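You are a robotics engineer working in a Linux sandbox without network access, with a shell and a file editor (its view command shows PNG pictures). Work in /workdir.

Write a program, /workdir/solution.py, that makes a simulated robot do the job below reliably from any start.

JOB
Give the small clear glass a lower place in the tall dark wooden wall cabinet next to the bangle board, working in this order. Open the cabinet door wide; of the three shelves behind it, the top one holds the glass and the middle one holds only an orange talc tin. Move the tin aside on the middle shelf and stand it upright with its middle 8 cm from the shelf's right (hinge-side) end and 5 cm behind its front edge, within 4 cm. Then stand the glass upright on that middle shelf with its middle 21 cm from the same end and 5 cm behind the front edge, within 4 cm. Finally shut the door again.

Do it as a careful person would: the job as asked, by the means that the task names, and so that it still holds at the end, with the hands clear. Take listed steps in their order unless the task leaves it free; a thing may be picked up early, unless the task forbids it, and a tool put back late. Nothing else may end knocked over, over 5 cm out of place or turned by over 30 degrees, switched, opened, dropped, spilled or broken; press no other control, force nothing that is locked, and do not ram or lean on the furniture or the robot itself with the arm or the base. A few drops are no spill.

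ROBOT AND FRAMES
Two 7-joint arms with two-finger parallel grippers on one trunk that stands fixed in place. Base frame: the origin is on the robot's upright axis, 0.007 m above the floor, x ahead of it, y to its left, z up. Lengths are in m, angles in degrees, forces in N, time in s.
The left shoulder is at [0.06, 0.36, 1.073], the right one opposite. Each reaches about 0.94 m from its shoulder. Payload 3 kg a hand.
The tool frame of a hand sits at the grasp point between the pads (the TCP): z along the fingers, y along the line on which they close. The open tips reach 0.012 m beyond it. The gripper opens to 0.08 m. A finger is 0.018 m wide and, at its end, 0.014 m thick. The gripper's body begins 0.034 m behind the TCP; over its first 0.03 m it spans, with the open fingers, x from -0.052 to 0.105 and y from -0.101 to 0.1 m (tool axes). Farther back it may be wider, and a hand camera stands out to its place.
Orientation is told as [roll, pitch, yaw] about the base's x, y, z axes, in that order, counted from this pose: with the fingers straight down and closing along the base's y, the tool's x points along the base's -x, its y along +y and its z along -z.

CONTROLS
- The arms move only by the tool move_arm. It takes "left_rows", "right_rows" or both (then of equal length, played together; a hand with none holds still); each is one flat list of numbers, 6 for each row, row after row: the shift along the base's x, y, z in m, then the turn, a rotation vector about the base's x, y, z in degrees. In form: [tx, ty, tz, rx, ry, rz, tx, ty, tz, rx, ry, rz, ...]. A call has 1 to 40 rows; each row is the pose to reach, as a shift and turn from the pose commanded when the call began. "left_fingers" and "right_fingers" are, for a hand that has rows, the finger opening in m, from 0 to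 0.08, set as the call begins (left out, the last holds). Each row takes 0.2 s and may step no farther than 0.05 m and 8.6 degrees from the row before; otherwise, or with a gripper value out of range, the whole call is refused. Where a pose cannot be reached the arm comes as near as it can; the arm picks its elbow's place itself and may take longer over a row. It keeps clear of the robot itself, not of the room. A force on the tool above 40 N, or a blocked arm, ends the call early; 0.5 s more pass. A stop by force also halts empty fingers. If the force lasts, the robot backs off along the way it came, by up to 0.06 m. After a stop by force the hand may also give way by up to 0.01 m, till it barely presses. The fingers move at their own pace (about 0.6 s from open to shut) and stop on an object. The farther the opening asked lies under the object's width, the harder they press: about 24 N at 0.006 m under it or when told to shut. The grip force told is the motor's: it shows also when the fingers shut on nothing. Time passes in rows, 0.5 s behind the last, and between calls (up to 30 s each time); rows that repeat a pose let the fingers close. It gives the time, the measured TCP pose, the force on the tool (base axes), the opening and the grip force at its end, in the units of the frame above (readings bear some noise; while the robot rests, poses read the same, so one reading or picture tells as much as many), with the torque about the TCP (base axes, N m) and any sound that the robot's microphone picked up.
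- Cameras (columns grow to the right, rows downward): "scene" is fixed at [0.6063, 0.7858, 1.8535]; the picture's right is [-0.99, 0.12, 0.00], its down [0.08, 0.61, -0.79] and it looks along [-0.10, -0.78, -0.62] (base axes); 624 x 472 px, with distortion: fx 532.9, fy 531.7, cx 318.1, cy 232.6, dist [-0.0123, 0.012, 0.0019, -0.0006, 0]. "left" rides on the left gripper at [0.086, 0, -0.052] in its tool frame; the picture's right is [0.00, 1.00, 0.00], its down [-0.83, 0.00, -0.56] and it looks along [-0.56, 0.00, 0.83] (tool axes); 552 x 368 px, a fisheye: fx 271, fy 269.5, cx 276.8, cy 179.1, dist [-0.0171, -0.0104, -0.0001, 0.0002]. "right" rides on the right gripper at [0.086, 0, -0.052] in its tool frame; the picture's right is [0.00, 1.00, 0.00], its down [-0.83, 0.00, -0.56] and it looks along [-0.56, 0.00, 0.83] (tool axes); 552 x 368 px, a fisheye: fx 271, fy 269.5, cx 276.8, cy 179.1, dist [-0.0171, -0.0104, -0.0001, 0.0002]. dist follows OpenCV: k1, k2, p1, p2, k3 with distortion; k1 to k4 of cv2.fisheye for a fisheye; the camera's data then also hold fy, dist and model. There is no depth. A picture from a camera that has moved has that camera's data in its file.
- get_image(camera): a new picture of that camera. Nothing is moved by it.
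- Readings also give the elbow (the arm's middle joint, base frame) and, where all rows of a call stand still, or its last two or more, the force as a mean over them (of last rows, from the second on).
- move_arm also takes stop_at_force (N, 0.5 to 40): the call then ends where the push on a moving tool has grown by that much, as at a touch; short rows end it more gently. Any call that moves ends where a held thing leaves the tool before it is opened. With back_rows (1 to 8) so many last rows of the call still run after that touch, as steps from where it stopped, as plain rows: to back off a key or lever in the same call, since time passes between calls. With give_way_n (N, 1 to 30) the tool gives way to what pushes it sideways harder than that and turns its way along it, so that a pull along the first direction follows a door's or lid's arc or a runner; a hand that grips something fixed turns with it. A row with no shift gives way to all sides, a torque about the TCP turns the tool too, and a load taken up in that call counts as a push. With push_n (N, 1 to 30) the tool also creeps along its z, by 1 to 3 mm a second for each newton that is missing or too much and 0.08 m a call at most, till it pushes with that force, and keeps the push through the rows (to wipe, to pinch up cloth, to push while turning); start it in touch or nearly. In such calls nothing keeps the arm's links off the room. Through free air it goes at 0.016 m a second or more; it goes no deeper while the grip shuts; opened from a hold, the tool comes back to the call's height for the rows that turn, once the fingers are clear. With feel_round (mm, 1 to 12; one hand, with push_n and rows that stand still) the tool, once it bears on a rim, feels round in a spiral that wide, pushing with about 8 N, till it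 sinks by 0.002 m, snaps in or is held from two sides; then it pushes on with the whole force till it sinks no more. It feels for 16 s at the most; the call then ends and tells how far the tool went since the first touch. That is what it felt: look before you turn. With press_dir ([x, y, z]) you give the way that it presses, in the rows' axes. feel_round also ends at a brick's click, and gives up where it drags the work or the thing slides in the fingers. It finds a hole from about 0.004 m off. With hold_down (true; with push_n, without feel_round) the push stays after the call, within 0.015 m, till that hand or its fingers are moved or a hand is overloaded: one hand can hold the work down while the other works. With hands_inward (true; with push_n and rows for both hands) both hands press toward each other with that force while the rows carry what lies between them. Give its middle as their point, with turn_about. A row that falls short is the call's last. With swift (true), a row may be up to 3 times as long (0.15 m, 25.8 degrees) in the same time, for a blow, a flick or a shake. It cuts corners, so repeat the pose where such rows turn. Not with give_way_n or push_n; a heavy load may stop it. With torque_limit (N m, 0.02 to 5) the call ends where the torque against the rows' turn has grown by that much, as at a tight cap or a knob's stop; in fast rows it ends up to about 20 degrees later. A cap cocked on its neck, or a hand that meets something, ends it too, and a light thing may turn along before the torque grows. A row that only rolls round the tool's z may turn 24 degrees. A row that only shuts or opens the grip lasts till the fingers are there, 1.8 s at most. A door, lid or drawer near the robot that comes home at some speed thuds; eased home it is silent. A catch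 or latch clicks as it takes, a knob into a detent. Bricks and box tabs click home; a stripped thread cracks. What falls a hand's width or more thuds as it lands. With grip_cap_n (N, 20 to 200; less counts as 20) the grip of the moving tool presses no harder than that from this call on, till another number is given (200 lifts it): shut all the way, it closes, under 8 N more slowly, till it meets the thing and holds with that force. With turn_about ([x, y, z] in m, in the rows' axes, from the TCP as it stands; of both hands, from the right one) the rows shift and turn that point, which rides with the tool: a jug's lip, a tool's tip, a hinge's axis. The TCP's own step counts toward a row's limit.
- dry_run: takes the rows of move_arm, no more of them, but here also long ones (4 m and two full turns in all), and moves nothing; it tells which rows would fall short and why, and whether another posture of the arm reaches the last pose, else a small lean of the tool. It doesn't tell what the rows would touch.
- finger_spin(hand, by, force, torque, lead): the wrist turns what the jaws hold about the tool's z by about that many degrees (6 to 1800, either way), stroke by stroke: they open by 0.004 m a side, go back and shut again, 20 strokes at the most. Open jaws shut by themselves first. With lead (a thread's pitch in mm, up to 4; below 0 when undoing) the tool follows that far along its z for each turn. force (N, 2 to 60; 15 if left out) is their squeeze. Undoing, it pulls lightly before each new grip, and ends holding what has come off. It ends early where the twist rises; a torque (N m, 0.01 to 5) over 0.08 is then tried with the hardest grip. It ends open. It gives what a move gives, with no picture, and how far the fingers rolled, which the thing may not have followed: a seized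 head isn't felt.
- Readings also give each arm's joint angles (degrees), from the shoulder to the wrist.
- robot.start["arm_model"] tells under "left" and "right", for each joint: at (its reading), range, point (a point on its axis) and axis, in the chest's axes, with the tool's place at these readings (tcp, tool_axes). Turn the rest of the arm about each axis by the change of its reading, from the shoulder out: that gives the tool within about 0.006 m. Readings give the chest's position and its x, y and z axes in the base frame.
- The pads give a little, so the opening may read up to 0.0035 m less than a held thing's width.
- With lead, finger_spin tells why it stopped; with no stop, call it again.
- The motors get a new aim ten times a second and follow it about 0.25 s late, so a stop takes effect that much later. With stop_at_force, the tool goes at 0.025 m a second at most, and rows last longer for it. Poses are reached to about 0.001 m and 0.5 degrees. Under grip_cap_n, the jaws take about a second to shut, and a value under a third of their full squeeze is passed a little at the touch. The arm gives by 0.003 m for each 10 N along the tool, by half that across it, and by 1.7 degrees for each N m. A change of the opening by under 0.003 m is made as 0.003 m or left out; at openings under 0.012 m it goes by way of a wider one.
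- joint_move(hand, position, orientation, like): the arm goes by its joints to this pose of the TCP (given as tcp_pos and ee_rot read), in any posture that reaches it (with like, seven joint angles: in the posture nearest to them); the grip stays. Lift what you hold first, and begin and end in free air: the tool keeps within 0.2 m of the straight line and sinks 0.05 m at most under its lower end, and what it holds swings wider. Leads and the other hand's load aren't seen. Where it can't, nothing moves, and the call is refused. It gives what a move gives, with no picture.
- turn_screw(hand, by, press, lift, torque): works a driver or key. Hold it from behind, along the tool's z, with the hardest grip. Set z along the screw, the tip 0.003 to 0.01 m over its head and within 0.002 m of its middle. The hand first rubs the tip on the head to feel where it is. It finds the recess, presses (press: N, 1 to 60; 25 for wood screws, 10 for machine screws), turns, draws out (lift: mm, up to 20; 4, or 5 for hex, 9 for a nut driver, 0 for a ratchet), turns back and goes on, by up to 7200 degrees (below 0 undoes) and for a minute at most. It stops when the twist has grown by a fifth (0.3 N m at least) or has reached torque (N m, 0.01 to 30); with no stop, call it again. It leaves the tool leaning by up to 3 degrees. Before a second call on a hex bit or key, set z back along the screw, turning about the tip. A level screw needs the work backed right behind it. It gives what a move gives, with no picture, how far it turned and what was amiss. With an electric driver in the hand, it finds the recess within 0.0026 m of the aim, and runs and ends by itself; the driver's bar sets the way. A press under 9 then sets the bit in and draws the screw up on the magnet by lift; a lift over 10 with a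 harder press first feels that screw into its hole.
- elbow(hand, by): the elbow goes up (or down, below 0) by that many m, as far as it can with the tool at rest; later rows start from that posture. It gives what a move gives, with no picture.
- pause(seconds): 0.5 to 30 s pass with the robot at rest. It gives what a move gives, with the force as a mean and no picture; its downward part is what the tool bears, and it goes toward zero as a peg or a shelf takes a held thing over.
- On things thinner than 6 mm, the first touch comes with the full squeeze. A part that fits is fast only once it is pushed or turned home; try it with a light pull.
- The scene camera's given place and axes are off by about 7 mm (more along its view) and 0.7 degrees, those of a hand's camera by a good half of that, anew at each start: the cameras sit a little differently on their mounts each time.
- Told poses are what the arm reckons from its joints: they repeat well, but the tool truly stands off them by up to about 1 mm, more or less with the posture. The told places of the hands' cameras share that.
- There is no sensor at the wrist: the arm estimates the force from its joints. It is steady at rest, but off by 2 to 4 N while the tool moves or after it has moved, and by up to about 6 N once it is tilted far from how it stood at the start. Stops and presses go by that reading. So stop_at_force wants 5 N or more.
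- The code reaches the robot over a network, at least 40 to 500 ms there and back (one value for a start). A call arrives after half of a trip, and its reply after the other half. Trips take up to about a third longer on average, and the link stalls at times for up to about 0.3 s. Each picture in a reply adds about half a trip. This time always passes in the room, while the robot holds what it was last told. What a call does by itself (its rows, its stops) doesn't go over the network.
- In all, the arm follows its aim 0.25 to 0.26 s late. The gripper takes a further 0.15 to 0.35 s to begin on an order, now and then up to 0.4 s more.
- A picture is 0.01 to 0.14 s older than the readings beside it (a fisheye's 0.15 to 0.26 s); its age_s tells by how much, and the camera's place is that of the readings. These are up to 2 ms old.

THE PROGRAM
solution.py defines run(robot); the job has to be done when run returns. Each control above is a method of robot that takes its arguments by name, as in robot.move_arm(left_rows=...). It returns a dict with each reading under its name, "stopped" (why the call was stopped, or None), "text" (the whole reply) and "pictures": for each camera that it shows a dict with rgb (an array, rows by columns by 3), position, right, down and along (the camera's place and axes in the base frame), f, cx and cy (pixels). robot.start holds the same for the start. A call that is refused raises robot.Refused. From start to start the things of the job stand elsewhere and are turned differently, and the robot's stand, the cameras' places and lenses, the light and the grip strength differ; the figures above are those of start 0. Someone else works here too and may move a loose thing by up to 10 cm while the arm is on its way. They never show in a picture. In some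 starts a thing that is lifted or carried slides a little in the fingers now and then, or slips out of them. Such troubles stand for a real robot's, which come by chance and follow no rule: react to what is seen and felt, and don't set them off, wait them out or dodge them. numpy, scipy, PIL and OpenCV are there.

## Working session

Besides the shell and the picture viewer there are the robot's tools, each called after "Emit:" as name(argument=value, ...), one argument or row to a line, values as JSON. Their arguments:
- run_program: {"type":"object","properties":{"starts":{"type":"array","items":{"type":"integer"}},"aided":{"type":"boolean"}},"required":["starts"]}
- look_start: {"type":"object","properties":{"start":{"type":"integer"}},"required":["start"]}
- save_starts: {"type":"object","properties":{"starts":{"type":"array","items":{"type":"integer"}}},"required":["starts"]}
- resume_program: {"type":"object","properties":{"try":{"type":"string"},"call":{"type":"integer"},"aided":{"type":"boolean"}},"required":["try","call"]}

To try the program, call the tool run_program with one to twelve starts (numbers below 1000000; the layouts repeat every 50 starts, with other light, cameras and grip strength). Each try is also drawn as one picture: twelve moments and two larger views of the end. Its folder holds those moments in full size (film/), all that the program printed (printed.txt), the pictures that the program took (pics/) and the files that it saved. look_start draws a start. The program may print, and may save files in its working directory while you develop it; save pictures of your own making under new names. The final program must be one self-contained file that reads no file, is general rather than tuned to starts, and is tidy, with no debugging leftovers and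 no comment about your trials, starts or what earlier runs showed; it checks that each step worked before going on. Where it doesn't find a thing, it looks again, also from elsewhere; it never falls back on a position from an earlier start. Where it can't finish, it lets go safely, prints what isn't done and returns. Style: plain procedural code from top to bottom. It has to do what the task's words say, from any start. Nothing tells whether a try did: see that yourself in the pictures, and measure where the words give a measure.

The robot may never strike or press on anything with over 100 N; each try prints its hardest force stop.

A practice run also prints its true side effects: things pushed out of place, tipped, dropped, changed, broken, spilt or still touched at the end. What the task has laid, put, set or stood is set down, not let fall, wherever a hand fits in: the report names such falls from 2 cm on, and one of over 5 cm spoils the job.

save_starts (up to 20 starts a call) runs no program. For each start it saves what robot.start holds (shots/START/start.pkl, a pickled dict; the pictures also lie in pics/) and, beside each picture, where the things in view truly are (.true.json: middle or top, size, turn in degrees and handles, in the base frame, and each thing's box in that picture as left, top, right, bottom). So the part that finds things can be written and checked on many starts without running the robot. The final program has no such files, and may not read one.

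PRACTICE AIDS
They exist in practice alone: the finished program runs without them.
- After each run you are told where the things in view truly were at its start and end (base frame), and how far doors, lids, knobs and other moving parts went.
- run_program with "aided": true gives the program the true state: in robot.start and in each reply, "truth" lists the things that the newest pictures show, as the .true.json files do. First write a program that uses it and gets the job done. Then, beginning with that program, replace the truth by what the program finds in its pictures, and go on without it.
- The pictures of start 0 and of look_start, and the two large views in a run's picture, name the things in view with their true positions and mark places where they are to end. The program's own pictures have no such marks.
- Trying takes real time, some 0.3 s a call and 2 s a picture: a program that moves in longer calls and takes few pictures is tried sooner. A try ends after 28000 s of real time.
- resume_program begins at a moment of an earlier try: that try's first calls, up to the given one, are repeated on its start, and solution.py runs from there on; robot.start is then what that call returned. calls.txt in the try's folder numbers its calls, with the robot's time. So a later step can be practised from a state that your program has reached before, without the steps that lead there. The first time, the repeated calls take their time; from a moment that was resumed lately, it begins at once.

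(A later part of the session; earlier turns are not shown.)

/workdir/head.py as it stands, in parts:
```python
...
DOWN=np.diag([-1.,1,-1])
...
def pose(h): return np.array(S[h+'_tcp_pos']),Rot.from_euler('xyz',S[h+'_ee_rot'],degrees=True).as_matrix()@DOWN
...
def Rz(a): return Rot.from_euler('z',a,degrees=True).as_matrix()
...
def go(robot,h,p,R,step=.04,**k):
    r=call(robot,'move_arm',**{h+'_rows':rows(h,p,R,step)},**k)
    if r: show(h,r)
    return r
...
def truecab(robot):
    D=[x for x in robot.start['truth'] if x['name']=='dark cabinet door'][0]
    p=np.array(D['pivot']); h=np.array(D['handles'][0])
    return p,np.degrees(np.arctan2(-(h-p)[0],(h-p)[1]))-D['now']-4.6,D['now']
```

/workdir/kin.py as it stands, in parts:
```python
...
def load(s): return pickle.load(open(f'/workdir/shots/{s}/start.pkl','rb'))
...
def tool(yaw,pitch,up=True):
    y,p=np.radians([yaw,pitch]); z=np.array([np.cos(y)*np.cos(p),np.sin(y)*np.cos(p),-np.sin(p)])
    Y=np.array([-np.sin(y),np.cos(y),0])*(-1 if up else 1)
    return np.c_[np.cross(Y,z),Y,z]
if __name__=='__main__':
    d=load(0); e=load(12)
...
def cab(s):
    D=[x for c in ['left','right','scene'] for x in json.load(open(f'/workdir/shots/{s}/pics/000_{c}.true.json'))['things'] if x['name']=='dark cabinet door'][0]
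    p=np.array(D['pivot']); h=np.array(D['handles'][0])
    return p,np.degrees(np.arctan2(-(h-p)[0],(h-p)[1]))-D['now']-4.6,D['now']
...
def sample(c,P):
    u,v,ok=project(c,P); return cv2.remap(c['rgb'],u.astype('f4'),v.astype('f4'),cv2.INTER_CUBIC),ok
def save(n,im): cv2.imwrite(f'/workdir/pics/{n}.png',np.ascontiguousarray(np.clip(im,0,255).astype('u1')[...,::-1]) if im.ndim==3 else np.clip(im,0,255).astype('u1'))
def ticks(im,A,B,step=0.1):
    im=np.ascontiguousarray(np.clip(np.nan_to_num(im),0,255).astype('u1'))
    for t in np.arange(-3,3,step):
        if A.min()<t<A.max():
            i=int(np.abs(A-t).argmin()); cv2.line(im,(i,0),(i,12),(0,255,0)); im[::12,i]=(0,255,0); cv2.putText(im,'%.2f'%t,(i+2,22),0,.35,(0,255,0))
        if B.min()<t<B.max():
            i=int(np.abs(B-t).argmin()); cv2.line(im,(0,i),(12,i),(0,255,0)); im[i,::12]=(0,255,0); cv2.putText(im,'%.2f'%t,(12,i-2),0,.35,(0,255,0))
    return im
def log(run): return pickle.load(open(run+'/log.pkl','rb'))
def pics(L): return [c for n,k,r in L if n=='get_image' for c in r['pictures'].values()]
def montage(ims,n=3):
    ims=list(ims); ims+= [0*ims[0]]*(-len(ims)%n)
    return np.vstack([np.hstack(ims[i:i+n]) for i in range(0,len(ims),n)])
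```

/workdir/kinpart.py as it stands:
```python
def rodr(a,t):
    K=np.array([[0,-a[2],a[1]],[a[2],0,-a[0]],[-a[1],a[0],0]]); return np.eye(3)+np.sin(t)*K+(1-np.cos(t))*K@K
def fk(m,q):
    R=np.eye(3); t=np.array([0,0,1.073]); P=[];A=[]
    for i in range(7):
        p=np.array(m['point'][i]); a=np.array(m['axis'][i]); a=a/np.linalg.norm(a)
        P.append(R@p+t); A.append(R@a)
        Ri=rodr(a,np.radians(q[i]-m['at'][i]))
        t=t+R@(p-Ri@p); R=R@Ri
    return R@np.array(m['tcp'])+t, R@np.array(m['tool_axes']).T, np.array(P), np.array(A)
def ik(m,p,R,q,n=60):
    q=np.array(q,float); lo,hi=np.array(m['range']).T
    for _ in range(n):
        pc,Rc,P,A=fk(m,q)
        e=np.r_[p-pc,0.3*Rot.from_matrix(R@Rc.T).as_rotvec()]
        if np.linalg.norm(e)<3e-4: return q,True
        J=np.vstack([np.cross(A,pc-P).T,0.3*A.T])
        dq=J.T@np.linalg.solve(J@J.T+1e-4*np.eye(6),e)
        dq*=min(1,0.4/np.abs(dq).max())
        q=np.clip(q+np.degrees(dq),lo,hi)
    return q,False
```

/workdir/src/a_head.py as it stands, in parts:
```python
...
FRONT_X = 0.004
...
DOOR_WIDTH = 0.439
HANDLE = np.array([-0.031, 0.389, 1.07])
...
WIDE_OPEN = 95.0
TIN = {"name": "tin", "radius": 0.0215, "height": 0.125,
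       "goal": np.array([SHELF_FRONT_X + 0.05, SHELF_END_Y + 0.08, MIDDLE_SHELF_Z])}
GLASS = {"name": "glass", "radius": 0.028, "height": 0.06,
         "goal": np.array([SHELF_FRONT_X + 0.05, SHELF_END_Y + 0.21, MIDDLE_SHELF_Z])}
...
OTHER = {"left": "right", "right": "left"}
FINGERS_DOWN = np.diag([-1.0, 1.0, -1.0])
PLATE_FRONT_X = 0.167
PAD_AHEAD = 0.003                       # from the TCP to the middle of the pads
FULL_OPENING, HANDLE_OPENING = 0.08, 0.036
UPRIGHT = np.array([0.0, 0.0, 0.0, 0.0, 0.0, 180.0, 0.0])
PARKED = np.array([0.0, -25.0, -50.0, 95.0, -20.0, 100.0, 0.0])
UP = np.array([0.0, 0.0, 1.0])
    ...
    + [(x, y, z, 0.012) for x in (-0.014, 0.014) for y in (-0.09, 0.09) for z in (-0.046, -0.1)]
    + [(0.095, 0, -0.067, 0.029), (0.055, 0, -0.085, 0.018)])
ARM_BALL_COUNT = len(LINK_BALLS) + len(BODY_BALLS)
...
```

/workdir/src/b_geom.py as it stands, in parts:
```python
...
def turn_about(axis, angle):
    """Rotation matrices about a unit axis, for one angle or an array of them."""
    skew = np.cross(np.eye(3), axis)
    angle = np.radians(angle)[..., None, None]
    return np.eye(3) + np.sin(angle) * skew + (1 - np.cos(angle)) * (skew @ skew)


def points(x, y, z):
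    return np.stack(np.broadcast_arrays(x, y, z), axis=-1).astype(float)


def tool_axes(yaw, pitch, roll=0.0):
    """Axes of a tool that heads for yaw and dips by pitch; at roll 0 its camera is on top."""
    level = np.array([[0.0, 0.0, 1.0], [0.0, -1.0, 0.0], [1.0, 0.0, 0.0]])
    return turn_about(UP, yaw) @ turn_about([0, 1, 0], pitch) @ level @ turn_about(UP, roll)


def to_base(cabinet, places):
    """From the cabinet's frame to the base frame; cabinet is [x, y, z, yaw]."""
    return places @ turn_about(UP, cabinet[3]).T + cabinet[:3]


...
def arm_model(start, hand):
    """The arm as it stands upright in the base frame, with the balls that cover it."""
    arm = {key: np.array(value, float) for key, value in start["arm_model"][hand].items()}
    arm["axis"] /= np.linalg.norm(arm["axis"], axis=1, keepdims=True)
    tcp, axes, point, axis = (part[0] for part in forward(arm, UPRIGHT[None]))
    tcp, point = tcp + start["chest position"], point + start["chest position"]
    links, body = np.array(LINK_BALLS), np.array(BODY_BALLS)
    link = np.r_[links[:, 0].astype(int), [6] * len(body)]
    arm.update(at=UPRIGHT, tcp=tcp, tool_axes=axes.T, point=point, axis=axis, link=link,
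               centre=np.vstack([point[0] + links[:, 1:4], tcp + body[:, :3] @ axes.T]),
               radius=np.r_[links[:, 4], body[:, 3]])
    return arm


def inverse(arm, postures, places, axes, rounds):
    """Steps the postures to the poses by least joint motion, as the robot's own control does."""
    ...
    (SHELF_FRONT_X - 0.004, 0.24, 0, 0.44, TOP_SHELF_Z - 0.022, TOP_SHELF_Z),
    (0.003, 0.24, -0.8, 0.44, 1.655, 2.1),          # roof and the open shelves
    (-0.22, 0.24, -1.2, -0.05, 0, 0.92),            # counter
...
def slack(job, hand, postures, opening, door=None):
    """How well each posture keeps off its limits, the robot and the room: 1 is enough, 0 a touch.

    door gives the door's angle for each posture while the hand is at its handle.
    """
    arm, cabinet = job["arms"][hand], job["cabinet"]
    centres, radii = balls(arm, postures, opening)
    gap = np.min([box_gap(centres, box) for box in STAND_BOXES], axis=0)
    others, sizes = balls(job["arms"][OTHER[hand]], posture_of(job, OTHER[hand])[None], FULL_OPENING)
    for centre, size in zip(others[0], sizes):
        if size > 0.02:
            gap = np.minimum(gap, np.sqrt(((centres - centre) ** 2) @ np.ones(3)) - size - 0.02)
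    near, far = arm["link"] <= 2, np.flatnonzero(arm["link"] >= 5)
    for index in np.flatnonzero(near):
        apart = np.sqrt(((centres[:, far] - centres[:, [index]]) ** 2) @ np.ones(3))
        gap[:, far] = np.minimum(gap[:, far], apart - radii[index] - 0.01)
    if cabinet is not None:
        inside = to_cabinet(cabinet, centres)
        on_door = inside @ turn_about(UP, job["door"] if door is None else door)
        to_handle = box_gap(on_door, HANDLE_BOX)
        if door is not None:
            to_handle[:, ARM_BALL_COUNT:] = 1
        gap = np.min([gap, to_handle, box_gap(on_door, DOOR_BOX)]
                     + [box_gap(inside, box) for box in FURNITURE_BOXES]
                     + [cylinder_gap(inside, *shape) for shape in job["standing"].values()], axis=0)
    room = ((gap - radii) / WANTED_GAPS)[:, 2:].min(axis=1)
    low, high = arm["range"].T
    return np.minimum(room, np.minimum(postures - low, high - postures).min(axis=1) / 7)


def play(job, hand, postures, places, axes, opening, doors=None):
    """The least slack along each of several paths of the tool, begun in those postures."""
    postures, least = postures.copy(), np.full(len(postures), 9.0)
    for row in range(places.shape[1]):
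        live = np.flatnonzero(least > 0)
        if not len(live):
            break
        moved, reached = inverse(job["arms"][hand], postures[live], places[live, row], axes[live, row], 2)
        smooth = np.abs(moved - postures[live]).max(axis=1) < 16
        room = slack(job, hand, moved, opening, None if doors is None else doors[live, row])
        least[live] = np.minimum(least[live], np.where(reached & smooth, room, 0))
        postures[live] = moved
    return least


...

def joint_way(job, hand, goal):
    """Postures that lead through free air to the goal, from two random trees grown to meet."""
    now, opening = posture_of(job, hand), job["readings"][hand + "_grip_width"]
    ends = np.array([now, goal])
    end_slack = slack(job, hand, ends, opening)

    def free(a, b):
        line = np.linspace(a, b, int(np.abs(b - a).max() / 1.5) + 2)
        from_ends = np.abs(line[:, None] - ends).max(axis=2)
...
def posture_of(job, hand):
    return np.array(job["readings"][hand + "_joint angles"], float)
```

Emit:
run_program(
  starts=[6],
  aided=true,
)

```text
start 6: the program ran to its end; ended at 53 s after 20 calls; force stops 0; side effects: none; picture: runs/007_start6/film.png
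truly, at the start (base frame, m): dark cabinet door middle [0.723, 0.134, 1.117], turned to 0.0 degrees (shut 0.0, open 110.0); bangle middle [0.916, -0.506, 1.28], turned -86.0 degrees; bangle middle [0.898, -0.226, 1.45], turned -86.0 degrees; bangle middle [0.933, -0.224, 1.28], turned -86.0 degrees; bangle middle [0.942, -0.364, 1.45], turned -86.0 degrees; bangle middle [0.951, -0.504, 1.28], turned -86.0 degrees; bangle middle [0.933, -0.224, 1.45], turned -86.0 degrees; earring card middle [0.941, -0.224, 1.132], turned -86.0 degrees; turntable switch middle [0.632, -0.313, 0.881], slid to -0.0 (shut 0.0, open 0.002); turntable plate middle [0.74, -0.306, 0.895], turned to -0.0 degrees (shut 0.0, open 360.0); earring card middle [0.959, -0.503, 1.132], turned -86.0 degrees
truly, at the end (base frame, m): dark cabinet door middle [0.723, 0.134, 1.117], turned to 0.0 degrees (shut 0.0, open 110.0); turntable switch middle [0.632, -0.313, 0.881], slid to -0.0 (shut 0.0, open 0.002); display turntable middle [0.72, -0.308, 0.872], turned -86.0 degrees; turntable plate middle [0.74, -0.306, 0.895], turned to -0.0 degrees (shut 0.0, open 360.0); bangle cupboard first drawer middle [0.709, -0.449, 0.72], slid to 0.0 (shut 0.0, open 0.25); sponge middle [0.653, -0.512, 0.871]
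truly, parts that move: dark cabinet door turns from 0 (shut) to 110 (open) degrees: 0 at the start, 0 to 0 on the way, 0 at the end; turntable switch slides from 0 (shut) to 2 (open) mm: -0 at the start, -0 to -0 on the way, -0 at the end; turntable plate turns from 0 (shut) to 360 (open) degrees: -0 at the start, -0 to -0 on the way, -0 at the end; bangle cupboard first drawer slides from 0 (shut) to 250 (open) mm: 0 at the start, 0 to 0 on the way, 0 at the end; bangle cupboard first door turns from 0 (shut) to 92 (open) degrees: 0 at the start, 0 to 0 on the way, 0 at the end
TOUCH 0.845 [-0.1861 -0.1392  0.8456]
TOUCH 0.82 [-0.1877 -0.1402  0.8202]
TOUCH 0.81 [-0.1949 -0.1401  0.8102]
TOUCH 0.8 [-0.2291 -0.1396  0.7996]
TOUCH 0.786 [-0.2288 -0.1396  0.7862]
TOUCH 0.76 [-0.2294 -0.1402  0.7595]
```

```bash
cd /workdir; cat > e1.py <<'E'
def main(robot):
    p,yaw,_=truecab(robot); W=lambda *v: p+Rz(yaw)@v
    R=Rz(yaw)@DOWN
    go(robot,'right',[.42,-.3,1.2],R)
    go(robot,'right',W(-.28,-.14,1.0),R)
    for x in [-.222,-.207]:
        go(robot,'right',W(x,-.14,.83),R)
        go(robot,'right',W(x,-.14,.79),R,step=.002,stop_at_force=5)
        print('LOWER',x,Rz(-yaw)@(pose('right')[0]-p))
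        go(robot,'right',W(x,-.14,.83),R)
    go(robot,'right',W(-.29,-.16,.83),R)
    for a in [15,-15,35,-35]:
        R=Rz(yaw+a)@DOWN
        go(robot,'right',W(-.29,-.16,.79),R)
        go(robot,'right',W(-.215,-.16,.79),R,step=.002,stop_at_force=5)
        print('TOUCH',a,Rz(-yaw)@(pose('right')[0]-p))
        go(robot,'right',W(-.29,-.16,.79),R)
E
cat head.py kinpart.py e1.py | sed 's/if r: show(h,r)/pass/' > solution.py
```

```text
(no output)
```

Emit:
run_program(
  starts=[6],
  aided=true,
)

```text
start 6: the program ran to its end; ended at 52 s after 21 calls; force stops 0; side effects: none; picture: runs/008_start6/film.png
truly, at the start (base frame, m): dark cabinet door middle [0.723, 0.134, 1.117], turned to 0.0 degrees (shut 0.0, open 110.0); bangle middle [0.916, -0.506, 1.28], turned -86.0 degrees; bangle middle [0.898, -0.226, 1.45], turned -86.0 degrees; bangle middle [0.933, -0.224, 1.28], turned -86.0 degrees; bangle middle [0.942, -0.364, 1.45], turned -86.0 degrees; bangle middle [0.951, -0.504, 1.28], turned -86.0 degrees; bangle middle [0.933, -0.224, 1.45], turned -86.0 degrees; earring card middle [0.941, -0.224, 1.132], turned -86.0 degrees; turntable switch middle [0.632, -0.313, 0.881], slid to -0.0 (shut 0.0, open 0.002); turntable plate middle [0.74, -0.306, 0.895], turned to -0.0 degrees (shut 0.0, open 360.0); earring card middle [0.959, -0.503, 1.132], turned -86.0 degrees
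truly, at the end (base frame, m): dark cabinet door middle [0.723, 0.134, 1.117], turned to 0.0 degrees (shut 0.0, open 110.0); turntable switch middle [0.632, -0.313, 0.881], slid to -0.0 (shut 0.0, open 0.002); display turntable middle [0.72, -0.308, 0.872], turned -86.0 degrees; turntable plate middle [0.74, -0.306, 0.895], turned to -0.0 degrees (shut 0.0, open 360.0); bangle cupboard first drawer middle [0.709, -0.449, 0.72], slid to 0.0 (shut 0.0, open 0.25); sponge middle [0.653, -0.512, 0.871]
truly, parts that move: dark cabinet door turns from 0 (shut) to 110 (open) degrees: 0 at the start, 0 to 0 on the way, 0 at the end; turntable switch slides from 0 (shut) to 2 (open) mm: -0 at the start, -0 to -0 on the way, -0 at the end; turntable plate turns from 0 (shut) to 360 (open) degrees: -0 at the start, -0 to -0 on the way, -0 at the end; bangle cupboard first drawer slides from 0 (shut) to 250 (open) mm: 0 at the start, 0 to 0 on the way, 0 at the end
LOWER -0.222 [-0.2215 -0.1396  0.8049]
LOWER -0.207 [-0.2066 -0.1401  0.8048]
TOUCH 15 [-0.2316 -0.1598  0.7897]
TOUCH -15 [-0.2312 -0.1603  0.7896]
TOUCH 35 [-0.249  -0.1595  0.7897]
TOUCH -35 [-0.2468 -0.16    0.7899]
```

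```bash
cd /workdir; cat > ex5.py <<'E'
from kin import *
K=pickle.load(open('K6.pkl','rb')); p,yaw,_=cab(6)
W=lambda x,y,z: np.dstack(np.broadcast_arrays(x,y,z))@Rz(yaw).T+p
R=pics(log('runs/003_start6'))[0]
Y=np.arange(.1,-.9,-.002); Z=np.arange(1.8,.8,-.002); y,z=np.meshgrid(Y,Z)
a=[ticks(sample(c,W(.215,y,z))[0]*1.3,Y,Z) for c in (R,K[3])]
Y=np.arange(1.,0,-.002); y,z=np.meshgrid(Y,Z)
a+=[ticks(sample(c,W(0.004,y,z))[0]*1.3,Y,Z) for c in (K[4],K[6])]
save('m',montage(a,2))
E
python3 ex5.py
```

```text
(no output)
```

View /workdir/pics/m.png

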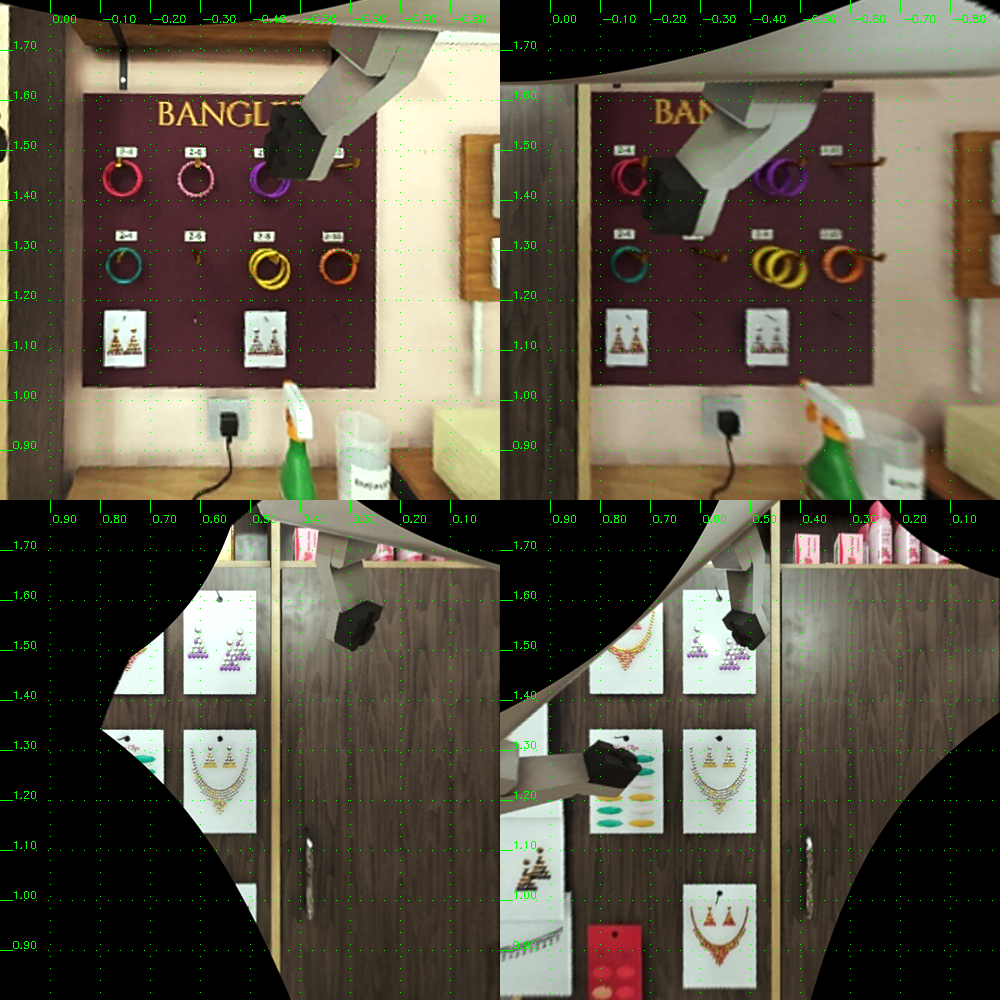

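```bash
cd /workdir/src; cat > d_see.py <<'E'
# ---------------------------------------------------------------- seeing

# What the cabinet and its surroundings look like: a rough colour and a flat box, in its frame.
DARK_WOOD, PALE_WOOD, WALL, CARD = (62, 50, 42), (150, 115, 65), (175, 150, 130), (170, 170, 165)
LANDMARKS = [
    (DARK_WOOD, (0, 0, 0.01, 0.4, 0.6, 1.6)),               # door
    ((65, 28, 36), (0.215, 0.215, -0.64, -0.1, 1.04, 1.6)),  # bangle board
    (WALL, (0.22, 0.22, -0.4, -0.1, 0.87, 1.02)),
    (WALL, (0.22, 0.22, -0.78, -0.67, 1.04, 1.6)),
    (PALE_WOOD, (-0.17, -0.1, -0.66, -0.06, 0.85, 0.85)),   # counter's top
    (PALE_WOOD, (-0.1, 0.2, -0.38, -0.32, 0.85, 0.85)),
    (DARK_WOOD, (-0.16, -0.16, -0.64, -0.07, 0.3, 0.8)),    # counter's front
    (CARD, (-0.01, -0.01, 0.5, 0.62, 0.85, 1.03)),          # panel with cards
    (CARD, (-0.01, -0.01, 0.5, 0.8, 1.15, 1.33)),
    (DARK_WOOD, (0, 0, 0.47, 0.82, 1.05, 1.13)),
    (DARK_WOOD, (0, 0, 0.47, 0.7, 0.6, 0.82))]


def camera_axes(picture):
    return np.column_stack([picture["right"], picture["down"], picture["along"]])


def sample(picture, image, places):
    """Values of a hand camera's image at places in the base frame, and which of them are in view."""
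    x, y, z = np.moveaxis((places - picture["position"]) @ camera_axes(picture), -1, 0)
    aside = np.hypot(x, y) + 1e-9
    angle = np.arctan2(aside, z)
    bent = angle * np.polyval([*picture["dist"][::-1], 1], angle ** 2)
    across, down = bent * x / aside, bent * y / aside
    column, row = picture["cx"] + picture["f"] * across, picture["cy"] + picture["fy"] * down
    behind_hand = (down > 0.56) | ((down > 0.22) & (np.abs(across) > picture["opening"] * 4.5 - 0.04))
    seen = (angle < 0.98) & (row > 1) & ~behind_hand
    maps = [part.reshape(len(part), -1).astype(np.float32) for part in (column, row)]
    values = cv2.remap(image, *maps, cv2.INTER_LINEAR, borderMode=cv2.BORDER_REPLICATE)
    return values.reshape(seen.shape + image.shape[2:]), seen


def log_colours(picture, blur):
    return np.log(cv2.GaussianBlur(picture["rgb"].astype(np.float32), (0, 0), blur) + 8)


def masked_mean(values, mask, axis):
    return (values * mask).sum(axis=axis) / np.maximum(mask.sum(axis=axis), 1)


def rough_cabinet(pictures, random):
    """The cabinet's pose under which the landmarks fit the pictures best, and that fit (1 at most)."""
    spots, colours = [], []
    for colour, box in LANDMARKS:
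        low, high = np.reshape(box, (3, 2)).T
        count = int(120 * np.sqrt(np.prod(np.sort(high - low)[1:])))
        spots.append(random.uniform(low, high, (count, 3)))
        colours += [colour] * count
    tones = np.array([[1 / 3, 1 / 3, 1 / 3], [1.5, -1.5, 0], [0, 1.5, -1.5]], np.float32).T
    spots, expected = np.vstack(spots), np.log(np.array(colours) + 8) @ tones
    images = [log_colours(picture, 3) @ tones for picture in pictures]
    poses = random.uniform([0.3, -0.6, 0, -55], [1.0, 0.6, 0, 55], (12000, 4))
    for spread in (1, 0.7, 0.4, 0.2, 0.1, 0):
        places = spots @ turn_about(UP, poses[:, 3]).transpose(0, 2, 1) + poses[:, None, :3]
        score, total = 0, 0
        for picture, image in zip(pictures, images):
            values, seen = sample(picture, image, places)
            error = values - expected
            error -= np.clip(masked_mean(error, seen[..., None], 1), -0.5, 0.5)[:, None]
            score = score + ((np.exp(-(error ** 2).sum(axis=2) / 0.18) - 0.25) * seen).sum(axis=1)
            total = total + seen.sum(axis=1)
        order = np.argsort(-score)[:50]
        best, fit = poses[order[0]], score[order[0]] / max(total[order[0]], 150) + 0.25
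        poses = np.repeat(poses[order], 30, axis=0) + spread * random.normal(0, [0.03, 0.03, 0, 4], (1500, 4))
    return best, fit


E
cd ..; cat > off2.py <<'E'
import sys,time
from kin import load,cab
exec(''.join(open('src/'+f).read() for f in ['a_head.py','b_geom.py','d_see.py']))
np.set_printoptions(suppress=True,linewidth=200,precision=3)
for s in range(40):
    d=load(s); p,yaw,now=cab(s); t=time.time()
    P=[dict(d['pictures'][h],opening=.08) for h in OTHER]
    c,f=rough_cabinet(P,np.random.default_rng(0)); print(s,now,c-np.r_[p,yaw],round(f,2),round(time.time()-t,1))
E
python3 off2.py
```

```text
0 9.4 [-0.01  -0.012  0.007 -0.879] 0.81 2.3
1 20.5 [-0.012 -0.02  -0.008 -0.113] 0.77 2.1
2 9.3 [-0.008 -0.018  0.002 -0.36 ] 0.84 2.0
3 16.9 [ 0.004 -0.011 -0.01  -0.136] 0.67 1.9
4 17.4 [-0.008 -0.019  0.005 -0.361] 0.74 1.9
5 13.9 [-0.018 -0.011  0.009  0.358] 0.83 1.9
6 0.0 [-0.01   0.001 -0.005 -0.551] 0.82 1.9
7 9.6 [ 0.002 -0.006  0.001 -0.303] 0.85 1.8
8 0.0 [ 0.002 -0.005 -0.008 -0.315] 0.71 1.8
9 18.6 [-0.01  -0.012  0.005 -0.003] 0.79 2.0
10 17.0 [-0.01  -0.009 -0.006 -0.207] 0.76 2.1
11 0.0 [-0.008  0.    -0.006  0.048] 0.81 2.2
12 0.0 [-0.003 -0.011 -0.006 -0.838] 0.69 2.2
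13 20.6 [-0.009  0.009  0.005 -0.164] 0.75 2.2
14 0.0 [-0.005 -0.015 -0.008 -0.588] 0.73 2.1
15 12.6 [ 0.001 -0.025 -0.006  0.922] 0.65 2.1
16 0.0 [ 0.001  0.001 -0.002 -0.086] 0.65 2.1
17 0.0 [-0.011 -0.009  0.002 -0.451] 0.79 2.0
18 0.0 [-0.015 -0.001  0.002 -0.719] 0.84 2.1
19 0.0 [-0.01  -0.009  0.01   0.062] 0.82 2.2
20 0.0 [ 0.    -0.018 -0.007 -0.349] 0.76 2.1
21 20.3 [-0.025 -0.     0.005 -1.275] 0.67 2.0
22 21.6 [  0.132   0.251  -0.006 -18.09 ] 0.5 2.1
23 0.0 [ 0.    -0.008 -0.007 -0.11 ] 0.75 2.2
24 10.4 [-0.014 -0.001  0.    -0.222] 0.78 2.1
25 0.0 [ 0.004 -0.01  -0.008 -0.514] 0.8 2.1
26 21.8 [-0.019 -0.016 -0.001 -0.631] 0.76 2.0
27 16.5 [-0.005 -0.006 -0.005 -0.54 ] 0.79 2.0
28 19.6 [-0.008  0.002 -0.009 -0.567] 0.73 2.2
29 15.5 [-0.016 -0.014  0.005 -0.849] 0.7 2.2
30 15.4 [-0.01   0.002  0.001 -0.308] 0.77 1.8
31 20.1 [-0.016 -0.011  0.007  0.348] 0.77 2.1
32 17.9 [ 0.002 -0.01  -0.008  0.164] 0.73 2.0
33 19.8 [-0.022  0.     0.007 -1.17 ] 0.68 2.1
34 11.3 [-0.007 -0.005  0.004 -0.315] 0.81 2.0
35 20.4 [-0.017 -0.011  0.008 -0.934] 0.78 2.2
36 14.3 [-0.004 -0.007 -0.003 -1.089] 0.76 2.0
37 6.5 [-0.01  -0.017  0.003  0.1  ] 0.82 2.1
38 19.1 [-0.014 -0.009 -0.008 -2.102] 0.59 2.0
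39 0.0 [-0.006 -0.01  -0.008 -0.334] 0.78 2.1
```

```bash
cd /workdir/src; python3 - <<'E'
s=open('a_head.py').read()
s=s.replace("+ [(0.095, 0, -0.067, 0.029), (0.055, 0, -0.085, 0.018)])","+ [(-0.043, -0.008, -0.054, 0.012), (-0.043, 0.008, -0.054, 0.012), (-0.034, 0, -0.08, 0.021),\n       (0.092, 0, -0.066, 0.029), (0.055, 0, -0.085, 0.018)])")
s=s.replace("PLATE_FRONT_X = 0.167","PLATE_FRONT_X = 0.165")
open('a_head.py','w').write(s)
s=open('b_geom.py').read()
a=s.index('def play('); b=s.index('def joint_way')
s=s[:a]+'''def play(job, hand, postures, opening, places, axes, doors=None):
    """The least slack along each of several paths of the tool, begun in those postures.

    A path that fails gets, below 0, the share of it that is left over.
    """
    postures, least, rows = postures.copy(), np.full(len(postures), 9.0), places.shape[1]
    for row in range(rows):
        live = np.flatnonzero(least > 0)
        if not len(live):
            break
        moved, reached = inverse(job["arms"][hand], postures[live], places[live, row], axes[live, row], 2)
        smooth = np.abs(moved - postures[live]).max(axis=1) < 16
        room = slack(job, hand, moved, opening, None if doors is None else doors[live, row])
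        least[live] = np.where(reached & smooth & (room > 0), np.minimum(least[live], room), row / rows - 1)
        postures[live] = moved
    return least


def search(job, hand, opening, ranges, lay_out, count=700, generations=7):
    """Breeds the choices within ranges, and a first posture, toward the path with most merit.

    lay_out(choices) gives the paths as play takes them, and a bonus for each.
    The result is the best choice, with its posture, slack and merit.
    """
    arm, now, random = job["arms"][hand], posture_of(job, hand), job["random"]
    low, high = np.array(list(ranges.values()), float).T
    values = random.uniform(low, high, (3 * count, len(low)))
    seeds = random.uniform([-90, -70, -100, 60, -150, 0, -170], [120, 60, 100, 150, 150, 120, 90], (3 * count, 7))
    seeds[:count // 2] = now
    for generation in range(generations):
        path, bonus = lay_out(dict(zip(ranges, values.T[..., None])))
        postures, _ = inverse(arm, seeds, path[0][:, 0], path[1][:, 0], 10 if generation else 25)
        room = play(job, hand, postures, opening, *path)
        merit = (np.minimum(room, 2) + 12 * np.minimum(room, 0.9)
                 + np.ravel(bonus) - np.abs(postures - now).max(axis=1) / 300)
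        order = np.argsort(-merit)[:count // 12]
        best = dict(zip(ranges, values[order[0]]), hand=hand, posture=postures[order[0]],
                    slack=room[order[0]], merit=merit[order[0]])
        parents = np.resize(order, count)
        spread = (np.arange(count) >= len(order))[:, None] * random.uniform(0.2, 1, (count, 1)) * 0.88 ** generation
        values = np.clip(values[parents] + spread * random.normal(0, (high - low) / 5, (count, len(low))), low, high)
        seeds = postures[parents] + spread * random.normal(0, 25, (count, 7))
    return best


'''+s[b:]
open('b_geom.py','w').write(s)
E
cat > c_plan.py <<'E'
# ---------------------------------------------------------------- plans

def plan_view(job, hand, eye, target, roll, leeway):
    """A posture in which the hand's camera looks from about eye at target (cabinet's frame)."""
    def lay_out(choice):
        shift = points(choice["x"], choice["y"], choice["z"])
        camera = to_base(job["cabinet"], eye + leeway * shift)
        x, y, z = np.moveaxis(to_base(job["cabinet"], np.array(target)) - camera, -1, 0)
        axes = tool_axes(np.degrees(np.arctan2(y, x)), -np.degrees(np.arctan2(z, np.hypot(x, y))),
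                         roll + 15 * choice["roll"]) @ turn_about([0, 1, 0], 34.0)
        off_centre = (shift ** 2).sum(axis=2) + choice["roll"] ** 2
        return (camera - axes @ [0.086, 0, -0.052], axes), -0.3 * off_centre

    return search(job, hand, FULL_OPENING, dict.fromkeys(("x", "y", "z", "roll"), (-1, 1)), lay_out, 200, 4)


def handle_poses(cabinet, grip, angles, stand_off=0.0):
    """Poses of a tool that holds the handle's bar, or stands off it, at those angles of the door."""
    share = np.clip((angles - grip["from"]) / (grip["to"] - grip["from"]), 0, 1)
    skew = (1 - share) ** 2 * grip["skew0"] + 2 * share * (1 - share) * grip["skew1"] + share ** 2 * grip["skew2"]
    axes = tool_axes(cabinet[3] + angles + skew, grip["pitch"], 180 * np.round(grip["flip"]))
    bar = to_base(cabinet, turn_about(UP, angles) @ (HANDLE + 0.036 * UP))
    return bar - (PAD_AHEAD + np.reshape(stand_off, (-1, 1))) * axes[..., 2], axes


def swing_path(cabinet, grip):
    """The path to the handle, round with the door and off it again, with the door's angles."""
    doors = grip["from"] + (grip["to"] - grip["from"]) * np.r_[[0] * 4, np.linspace(0, 1, 33), [1] * 4]
    stand_off = np.r_[np.linspace(HANDLE_STAND_OFF, 0, 5), [0] * 31, np.linspace(0, HANDLE_STAND_OFF, 5)]
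    return (*handle_poses(cabinet, grip, doors, stand_off), doors)


def plan_swing(job, target):
    """A hand and a grip on the handle that take the door to the target, or else far toward it."""
    now, plans = job["door"], []

    def lay_out(grip):
        return swing_path(job["cabinet"], grip), 8 * (grip["to"] - now) / (target - now)

    for least, hand in itertools.product((1, 0.1), ("left", "right")):
        ranges = {"from": (now, now), "to": sorted((now + least * (target - now), target)), "flip": (0, 1),
                  "pitch": (-10, 68), "skew0": (-50, 20), "skew1": (-60, 40), "skew2": (-50, 20)}
        alone = dict(job, readings={**job["readings"], OTHER[hand] + "_joint angles": PARKED})
        plans.append(search(alone, hand, HANDLE_OPENING, ranges, lay_out))
        print("swing", plans[-1])  # DEV
        if least == 1 and plans[-1]["slack"] > 0.9:
            return plans[-1]
    return max(plans, key=lambda plan: plan["merit"])


def hold_height(thing, pitch):
    """How high above its foot the pads take a thing, so that its top stays off the gripper's body."""
    dip = np.radians(np.maximum(pitch, 1))
    return thing["height"] - np.minimum((0.032 - thing["radius"] * np.cos(dip)) / np.sin(dip), 0.38 * thing["height"])


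def hold_pose(cabinet, thing, pitch, foot, heading):
    """Pose of a tool whose pads lie on a thing that stands at foot (cabinet's frame)."""
    axes = tool_axes(cabinet[3] + heading, pitch)
    return to_base(cabinet, foot + points(0, 0, hold_height(thing, pitch))) - PAD_AHEAD * axes[..., 2], axes


def carry_stations(thing, foot, way):
    """The stations of a carry: each a place of the thing's foot and a heading of the tool."""
    goal, lift = thing["goal"], LIFT * UP
    stations = {"before": (foot - THING_STAND_OFF * turn_about(UP, way["take"])[..., 0], way["take"]),
                "at": (foot, way["take"]), "lifted": (foot + lift, way["take"])}
    if foot[2] > goal[2] + 0.1:
        stations["out"] = (points(way["out x"], foot[1] + way["out y"], foot[2] + LIFT), way["out"])
        stations["down"] = (points(way["out x"], way["down y"], goal[2] + 2 * LIFT), way["down"])
    stations.update(over=(goal + lift, way["put"]), put=(goal, way["put"]),
                    away=(goal + lift - THING_STAND_OFF * turn_about(UP, way["put"])[..., 0], way["put"]))
    return stations


def carry_path(cabinet, thing, foot, way):
    steps = {"at": 5, "lifted": 1, "out": 5, "down": 12, "over": 7, "put": 1, "away": 5}
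    places, axes = [], []
    for (_, (foot0, heading0)), (name, (foot1, heading1)) in itertools.pairwise(carry_stations(thing, foot, way).items()):
        share = np.linspace(0, 1, steps[name] + 1)[bool(places):]
        leg = hold_pose(cabinet, thing, way["pitch"], foot0 + share[:, None] * (foot1 - foot0),
                        heading0 + share * (heading1 - heading0))
        places.append(leg[0])
        axes.append(leg[1])
    return np.concatenate(places, axis=-2), np.concatenate(axes, axis=-3)


def plan_carry(job, thing, foot):
    """How the left hand takes the thing from foot to its goal."""
    ranges = {"pitch": (8, 42), "take": (-60, 35), "put": (-50, 10), "out": (-45, 20), "down": (-55, 10),
              "out x": (-0.08, -0.035), "out y": (-0.01, 0.04), "down y": (0.17, 0.27)}

    def lay_out(way):
        return carry_path(job["cabinet"], thing, foot, way), -way["pitch"] / 60

    return search(job, "left", FULL_OPENING, ranges, lay_out)


def widest_angle(cabinet):
    """How far the door opens before its edge comes to the robot's plate."""
    angles = np.arange(0, WIDE_OPEN + 0.1, 0.5)
    edge = to_base(cabinet, turn_about(UP, angles) @ [FRONT_X, DOOR_WIDTH, 0])
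    return angles[np.logical_and.accumulate(edge[:, 0] > PLATE_FRONT_X + 0.003)].max()


E
sed -i 's/^FULL_OPENING, HANDLE_OPENING = 0.08, 0.036/&\nHANDLE_STAND_OFF, THING_STAND_OFF, LIFT = 0.05, 0.11, 0.012/' a_head.py
sed -i 's/^    (0.003, 0.24, -0.8, 0.44, 1.655, 2.1), /    (0.028, 0.24, 0.218, 0.44, TOP_SHELF_Z, 1.5),   # cans\n&/' b_geom.py
cd ..; cat > off1.py <<'E'
import sys,time
from kin import load,cab
exec(''.join(open('src/'+f).read() for f in ['a_head.py','b_geom.py','c_plan.py']).replace('print("swing", plans[-1])','print("  swing",fmt(plans[-1]))'))
np.set_printoptions(suppress=True,linewidth=200,precision=3)
def fmt(p): return ' '.join(f"{k}={v if isinstance(v,str) else np.round(v,2 if np.abs(v).max()<3 else 0)}" for k,v in p.items() if k!='merit')
def mk(s):
    d=load(s); p,yaw,now=cab(s); r=dict(d)
    for h in OTHER: r[h+'_joint angles']=PARKED
    r['left_joint angles']=[18.1, -42.3, 6.9, 124.9, -15.5, 56.3, 28.3]
    return dict(readings=r,arms={h:arm_model(d,h) for h in OTHER},cabinet=np.r_[p,yaw],door=now,standing={},random=np.random.default_rng(0))
if __name__=='__main__':
  for s in map(int,sys.argv[1:]):
    job=mk(s); t=time.time(); tg=widest_angle(job['cabinet']); print('START',s,job['cabinet'],tg)
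    for k in range(3):
        g=plan_swing(job,tg); job['door']=g['to']
        if abs(job['door']-tg)<.1: break
    job['door']=tg
    print('  tin',fmt(plan_carry(job,TIN,np.array([.09,.22,.95]))))
    job['standing']['tin']=(TIN['goal'],.0215,.125)
    print('  glass',fmt(plan_carry(job,GLASS,np.array([.07,.138,1.32]))),round(time.time()-t))
E
python3 off1.py 0 3 8 16 21 34 35
```

```text
START 0 [ 0.739 -0.123 -0.007 -3.065] 95.0
  swing from=9.0 to=95.0 flip=0.0 pitch=28.0 skew0=7.0 skew1=6.0 skew2=-28.0 hand=left posture=[-62. -28.  64. 133. -95.  -1. -58.] slack=2.03
  tin pitch=22.0 take=-38.0 put=-47.0 out=-1.93 down=-30.0 out x=-0.07 out y=0.02 down y=0.26 hand=left posture=[-48.  60.  82. 115.  40. -18.  81.] slack=2.01
  glass pitch=9.0 take=6.0 put=6.0 out=4.0 down=10.0 out x=-0.07 out y=-0.01 down y=0.24 hand=left posture=[ 39.   8.  -7.  92. -87.  34. -86.] slack=0.1 15
START 3 [ 0.743 -0.224  0.01   5.985] 95.0
  swing from=17.0 to=95.0 flip=0.94 pitch=49.0 skew0=-16.0 skew1=-44.0 skew2=-43.0 hand=left posture=[ -3. -24.  31. 140. -24.  29.  55.] slack=-0.2
  swing from=17.0 to=95.0 flip=0.85 pitch=36.0 skew0=20.0 skew1=31.0 skew2=-3.0 hand=right posture=[-51. -45.  86. 120.  97.  31. -62.] slack=2.01
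  tin pitch=18.0 take=-37.0 put=-43.0 out=19.0 down=-40.0 out x=-0.05 out y=0.01 down y=0.27 hand=left posture=[-95. -39. 113. 111. 149.  32.  60.] slack=2.18
  glass pitch=8.0 take=5.0 put=4.0 out=16.0 down=-0.13 out x=-0.04 out y=0.01 down y=0.27 hand=left posture=[ 27.  23.  26.  72. -92.  62. -91.] slack=-0.16 22
START 8 [ 0.612  0.331  0.008 38.947] 95.0
  swing from=0.0 to=95.0 flip=0.71 pitch=53.0 skew0=20.0 skew1=40.0 skew2=-28.0 hand=left posture=[-29. -60.  -7. 165. -31.  44.  41.] slack=-0.15
  swing from=0.0 to=95.0 flip=0.31 pitch=68.0 skew0=20.0 skew1=32.0 skew2=-47.0 hand=right posture=[ 64.  44.  17.  54. -10.  69. -50.] slack=-1.0
  swing from=0.0 to=10.0 flip=0.63 pitch=55.0 skew0=17.0 skew1=20.0 skew2=9.0 hand=left posture=[ 16. -76. -36. 159. -66.  76.  63.] slack=0.79
  swing from=0.0 to=95.0 flip=0.39 pitch=64.0 skew0=-7.0 skew1=-25.0 skew2=0.34 hand=right posture=[69. 44.  8. 54. -4. 81. 29.] slack=-1.0
  swing from=10.0 to=95.0 flip=0.56 pitch=56.0 skew0=19.0 skew1=34.0 skew2=-24.0 hand=left posture=[-45. -74.  15. 168.  -3.  55.  31.] slack=-0.12
  swing from=10.0 to=95.0 flip=0.91 pitch=17.0 skew0=10.0 skew1=5.0 skew2=20.0 hand=right posture=[ 77.  52.  -5.  54. -76.  13.  85.] slack=-0.9
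  swing from=10.0 to=38.0 flip=0.83 pitch=57.0 skew0=15.0 skew1=30.0 skew2=7.0 hand=left posture=[ 15. -82. -25. 163. -56.  86.  70.] slack=0.65
  swing from=10.0 to=95.0 flip=1.0 pitch=16.0 skew0=8.0 skew1=39.0 skew2=-40.0 hand=right posture=[ 83.  52. -15.  54. -71.  13.  87.] slack=-0.9
  swing from=38.0 to=95.0 flip=0.07 pitch=28.0 skew0=20.0 skew1=-60.0 skew2=-49.0 hand=left posture=[  8. -59.  36. 159. -24. 106. -64.] slack=0.94
  tin pitch=31.0 take=-38.0 put=-49.0 out=-28.0 down=6.0 out x=-0.06 out y=0.02 down y=0.26 hand=left posture=[  5. -37. -30. 160. 106.   7.  49.] slack=2.01
  glass pitch=11.0 take=6.0 put=4.0 out=-4.0 down=10.0 out x=-0.06 out y=0.04 down y=0.21 hand=left posture=[ 14. -43.  -3. 138. -82.  57. -91.] slack=0.06 35
START 16 [ 0.602 -0.145  0.002  3.8  ] 78.0
  swing from=0.0 to=78.0 flip=0.37 pitch=28.0 skew0=16.0 skew1=-15.0 skew2=5.0 hand=left posture=[ -0. -34.  21. 154. -74.  26. -77.] slack=1.39
  tin pitch=18.0 take=-37.0 put=-48.0 out=-31.0 down=-1.03 out x=-0.08 out y=0.03 down y=0.23 hand=left posture=[-59. -31.  81. 142. 149.  41.  51.] slack=2.02
  glass pitch=8.0 take=-9.0 put=-0.08 out=14.0 down=-48.0 out x=-0.06 out y=0.03 down y=0.26 hand=left posture=[ 24. -16.  13. 117. -90.  31. -81.] slack=-0.86 12
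START 21 [ 0.674 -0.285 -0.005 -1.624] 95.0
  swing from=20.0 to=95.0 flip=0.62 pitch=48.0 skew0=-19.0 skew1=-43.0 skew2=-50.0 hand=left posture=[  6. -25.  29. 144. -27.  26.  57.] slack=-0.15
  swing from=20.0 to=95.0 flip=0.53 pitch=45.0 skew0=11.0 skew1=28.0 skew2=20.0 hand=right posture=[-41. -56.  77. 129.  78.  38. -33.] slack=1.09
  tin pitch=17.0 take=-38.0 put=-42.0 out=14.0 down=-44.0 out x=-0.05 out y=0.0 down y=0.24 hand=left posture=[-89. -44. 111. 113. 150.  40.  62.] slack=2.04
  glass pitch=9.0 take=6.0 put=3.0 out=1.49 down=-7.0 out x=-0.06 out y=0.02 down y=0.27 hand=left posture=[ 94.  32. -63.  77. -50.  38. -97.] slack=0.18 22
START 34 [ 0.6   -0.104 -0.004 -1.471] 81.5
  swing from=11.0 to=82.0 flip=0.22 pitch=23.0 skew0=20.0 skew1=29.0 skew2=11.0 hand=left posture=[  1. -42.  25. 161. -72.  37. -70.] slack=1.92
  tin pitch=17.0 take=-37.0 put=-45.0 out=7.0 down=-55.0 out x=-0.04 out y=0.02 down y=0.19 hand=left posture=[  1.  -2.  13. 138. 139.  35.  29.] slack=2.01
  glass pitch=8.0 take=-9.0 put=-47.0 out=-35.0 down=10.0 out x=-0.05 out y=0.0 down y=0.27 hand=left posture=[-57. -48.  55. 112. -95. -24. -47.] slack=-0.86 14
START 35 [ 0.769  0.14  -0.008 -0.471] 95.0
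  swing from=20.0 to=95.0 flip=0.67 pitch=34.0 skew0=20.0 skew1=33.0 skew2=-39.0 hand=left posture=[-56. -26.  39. 146. -61.   8.  86.] slack=2.0
  tin pitch=17.0 take=-38.0 put=-43.0 out=-15.0 down=-11.0 out x=-0.06 out y=0.04 down y=0.25 hand=left posture=[-68.  45.  69. 109.  72.  19.  53.] slack=2.1
  glass pitch=11.0 take=6.0 put=-22.0 out=7.0 down=10.0 out x=-0.06 out y=0.02 down y=0.23 hand=left posture=[ 13.  -3. -10. 104. -95.   9. -84.] slack=-0.38 15
```

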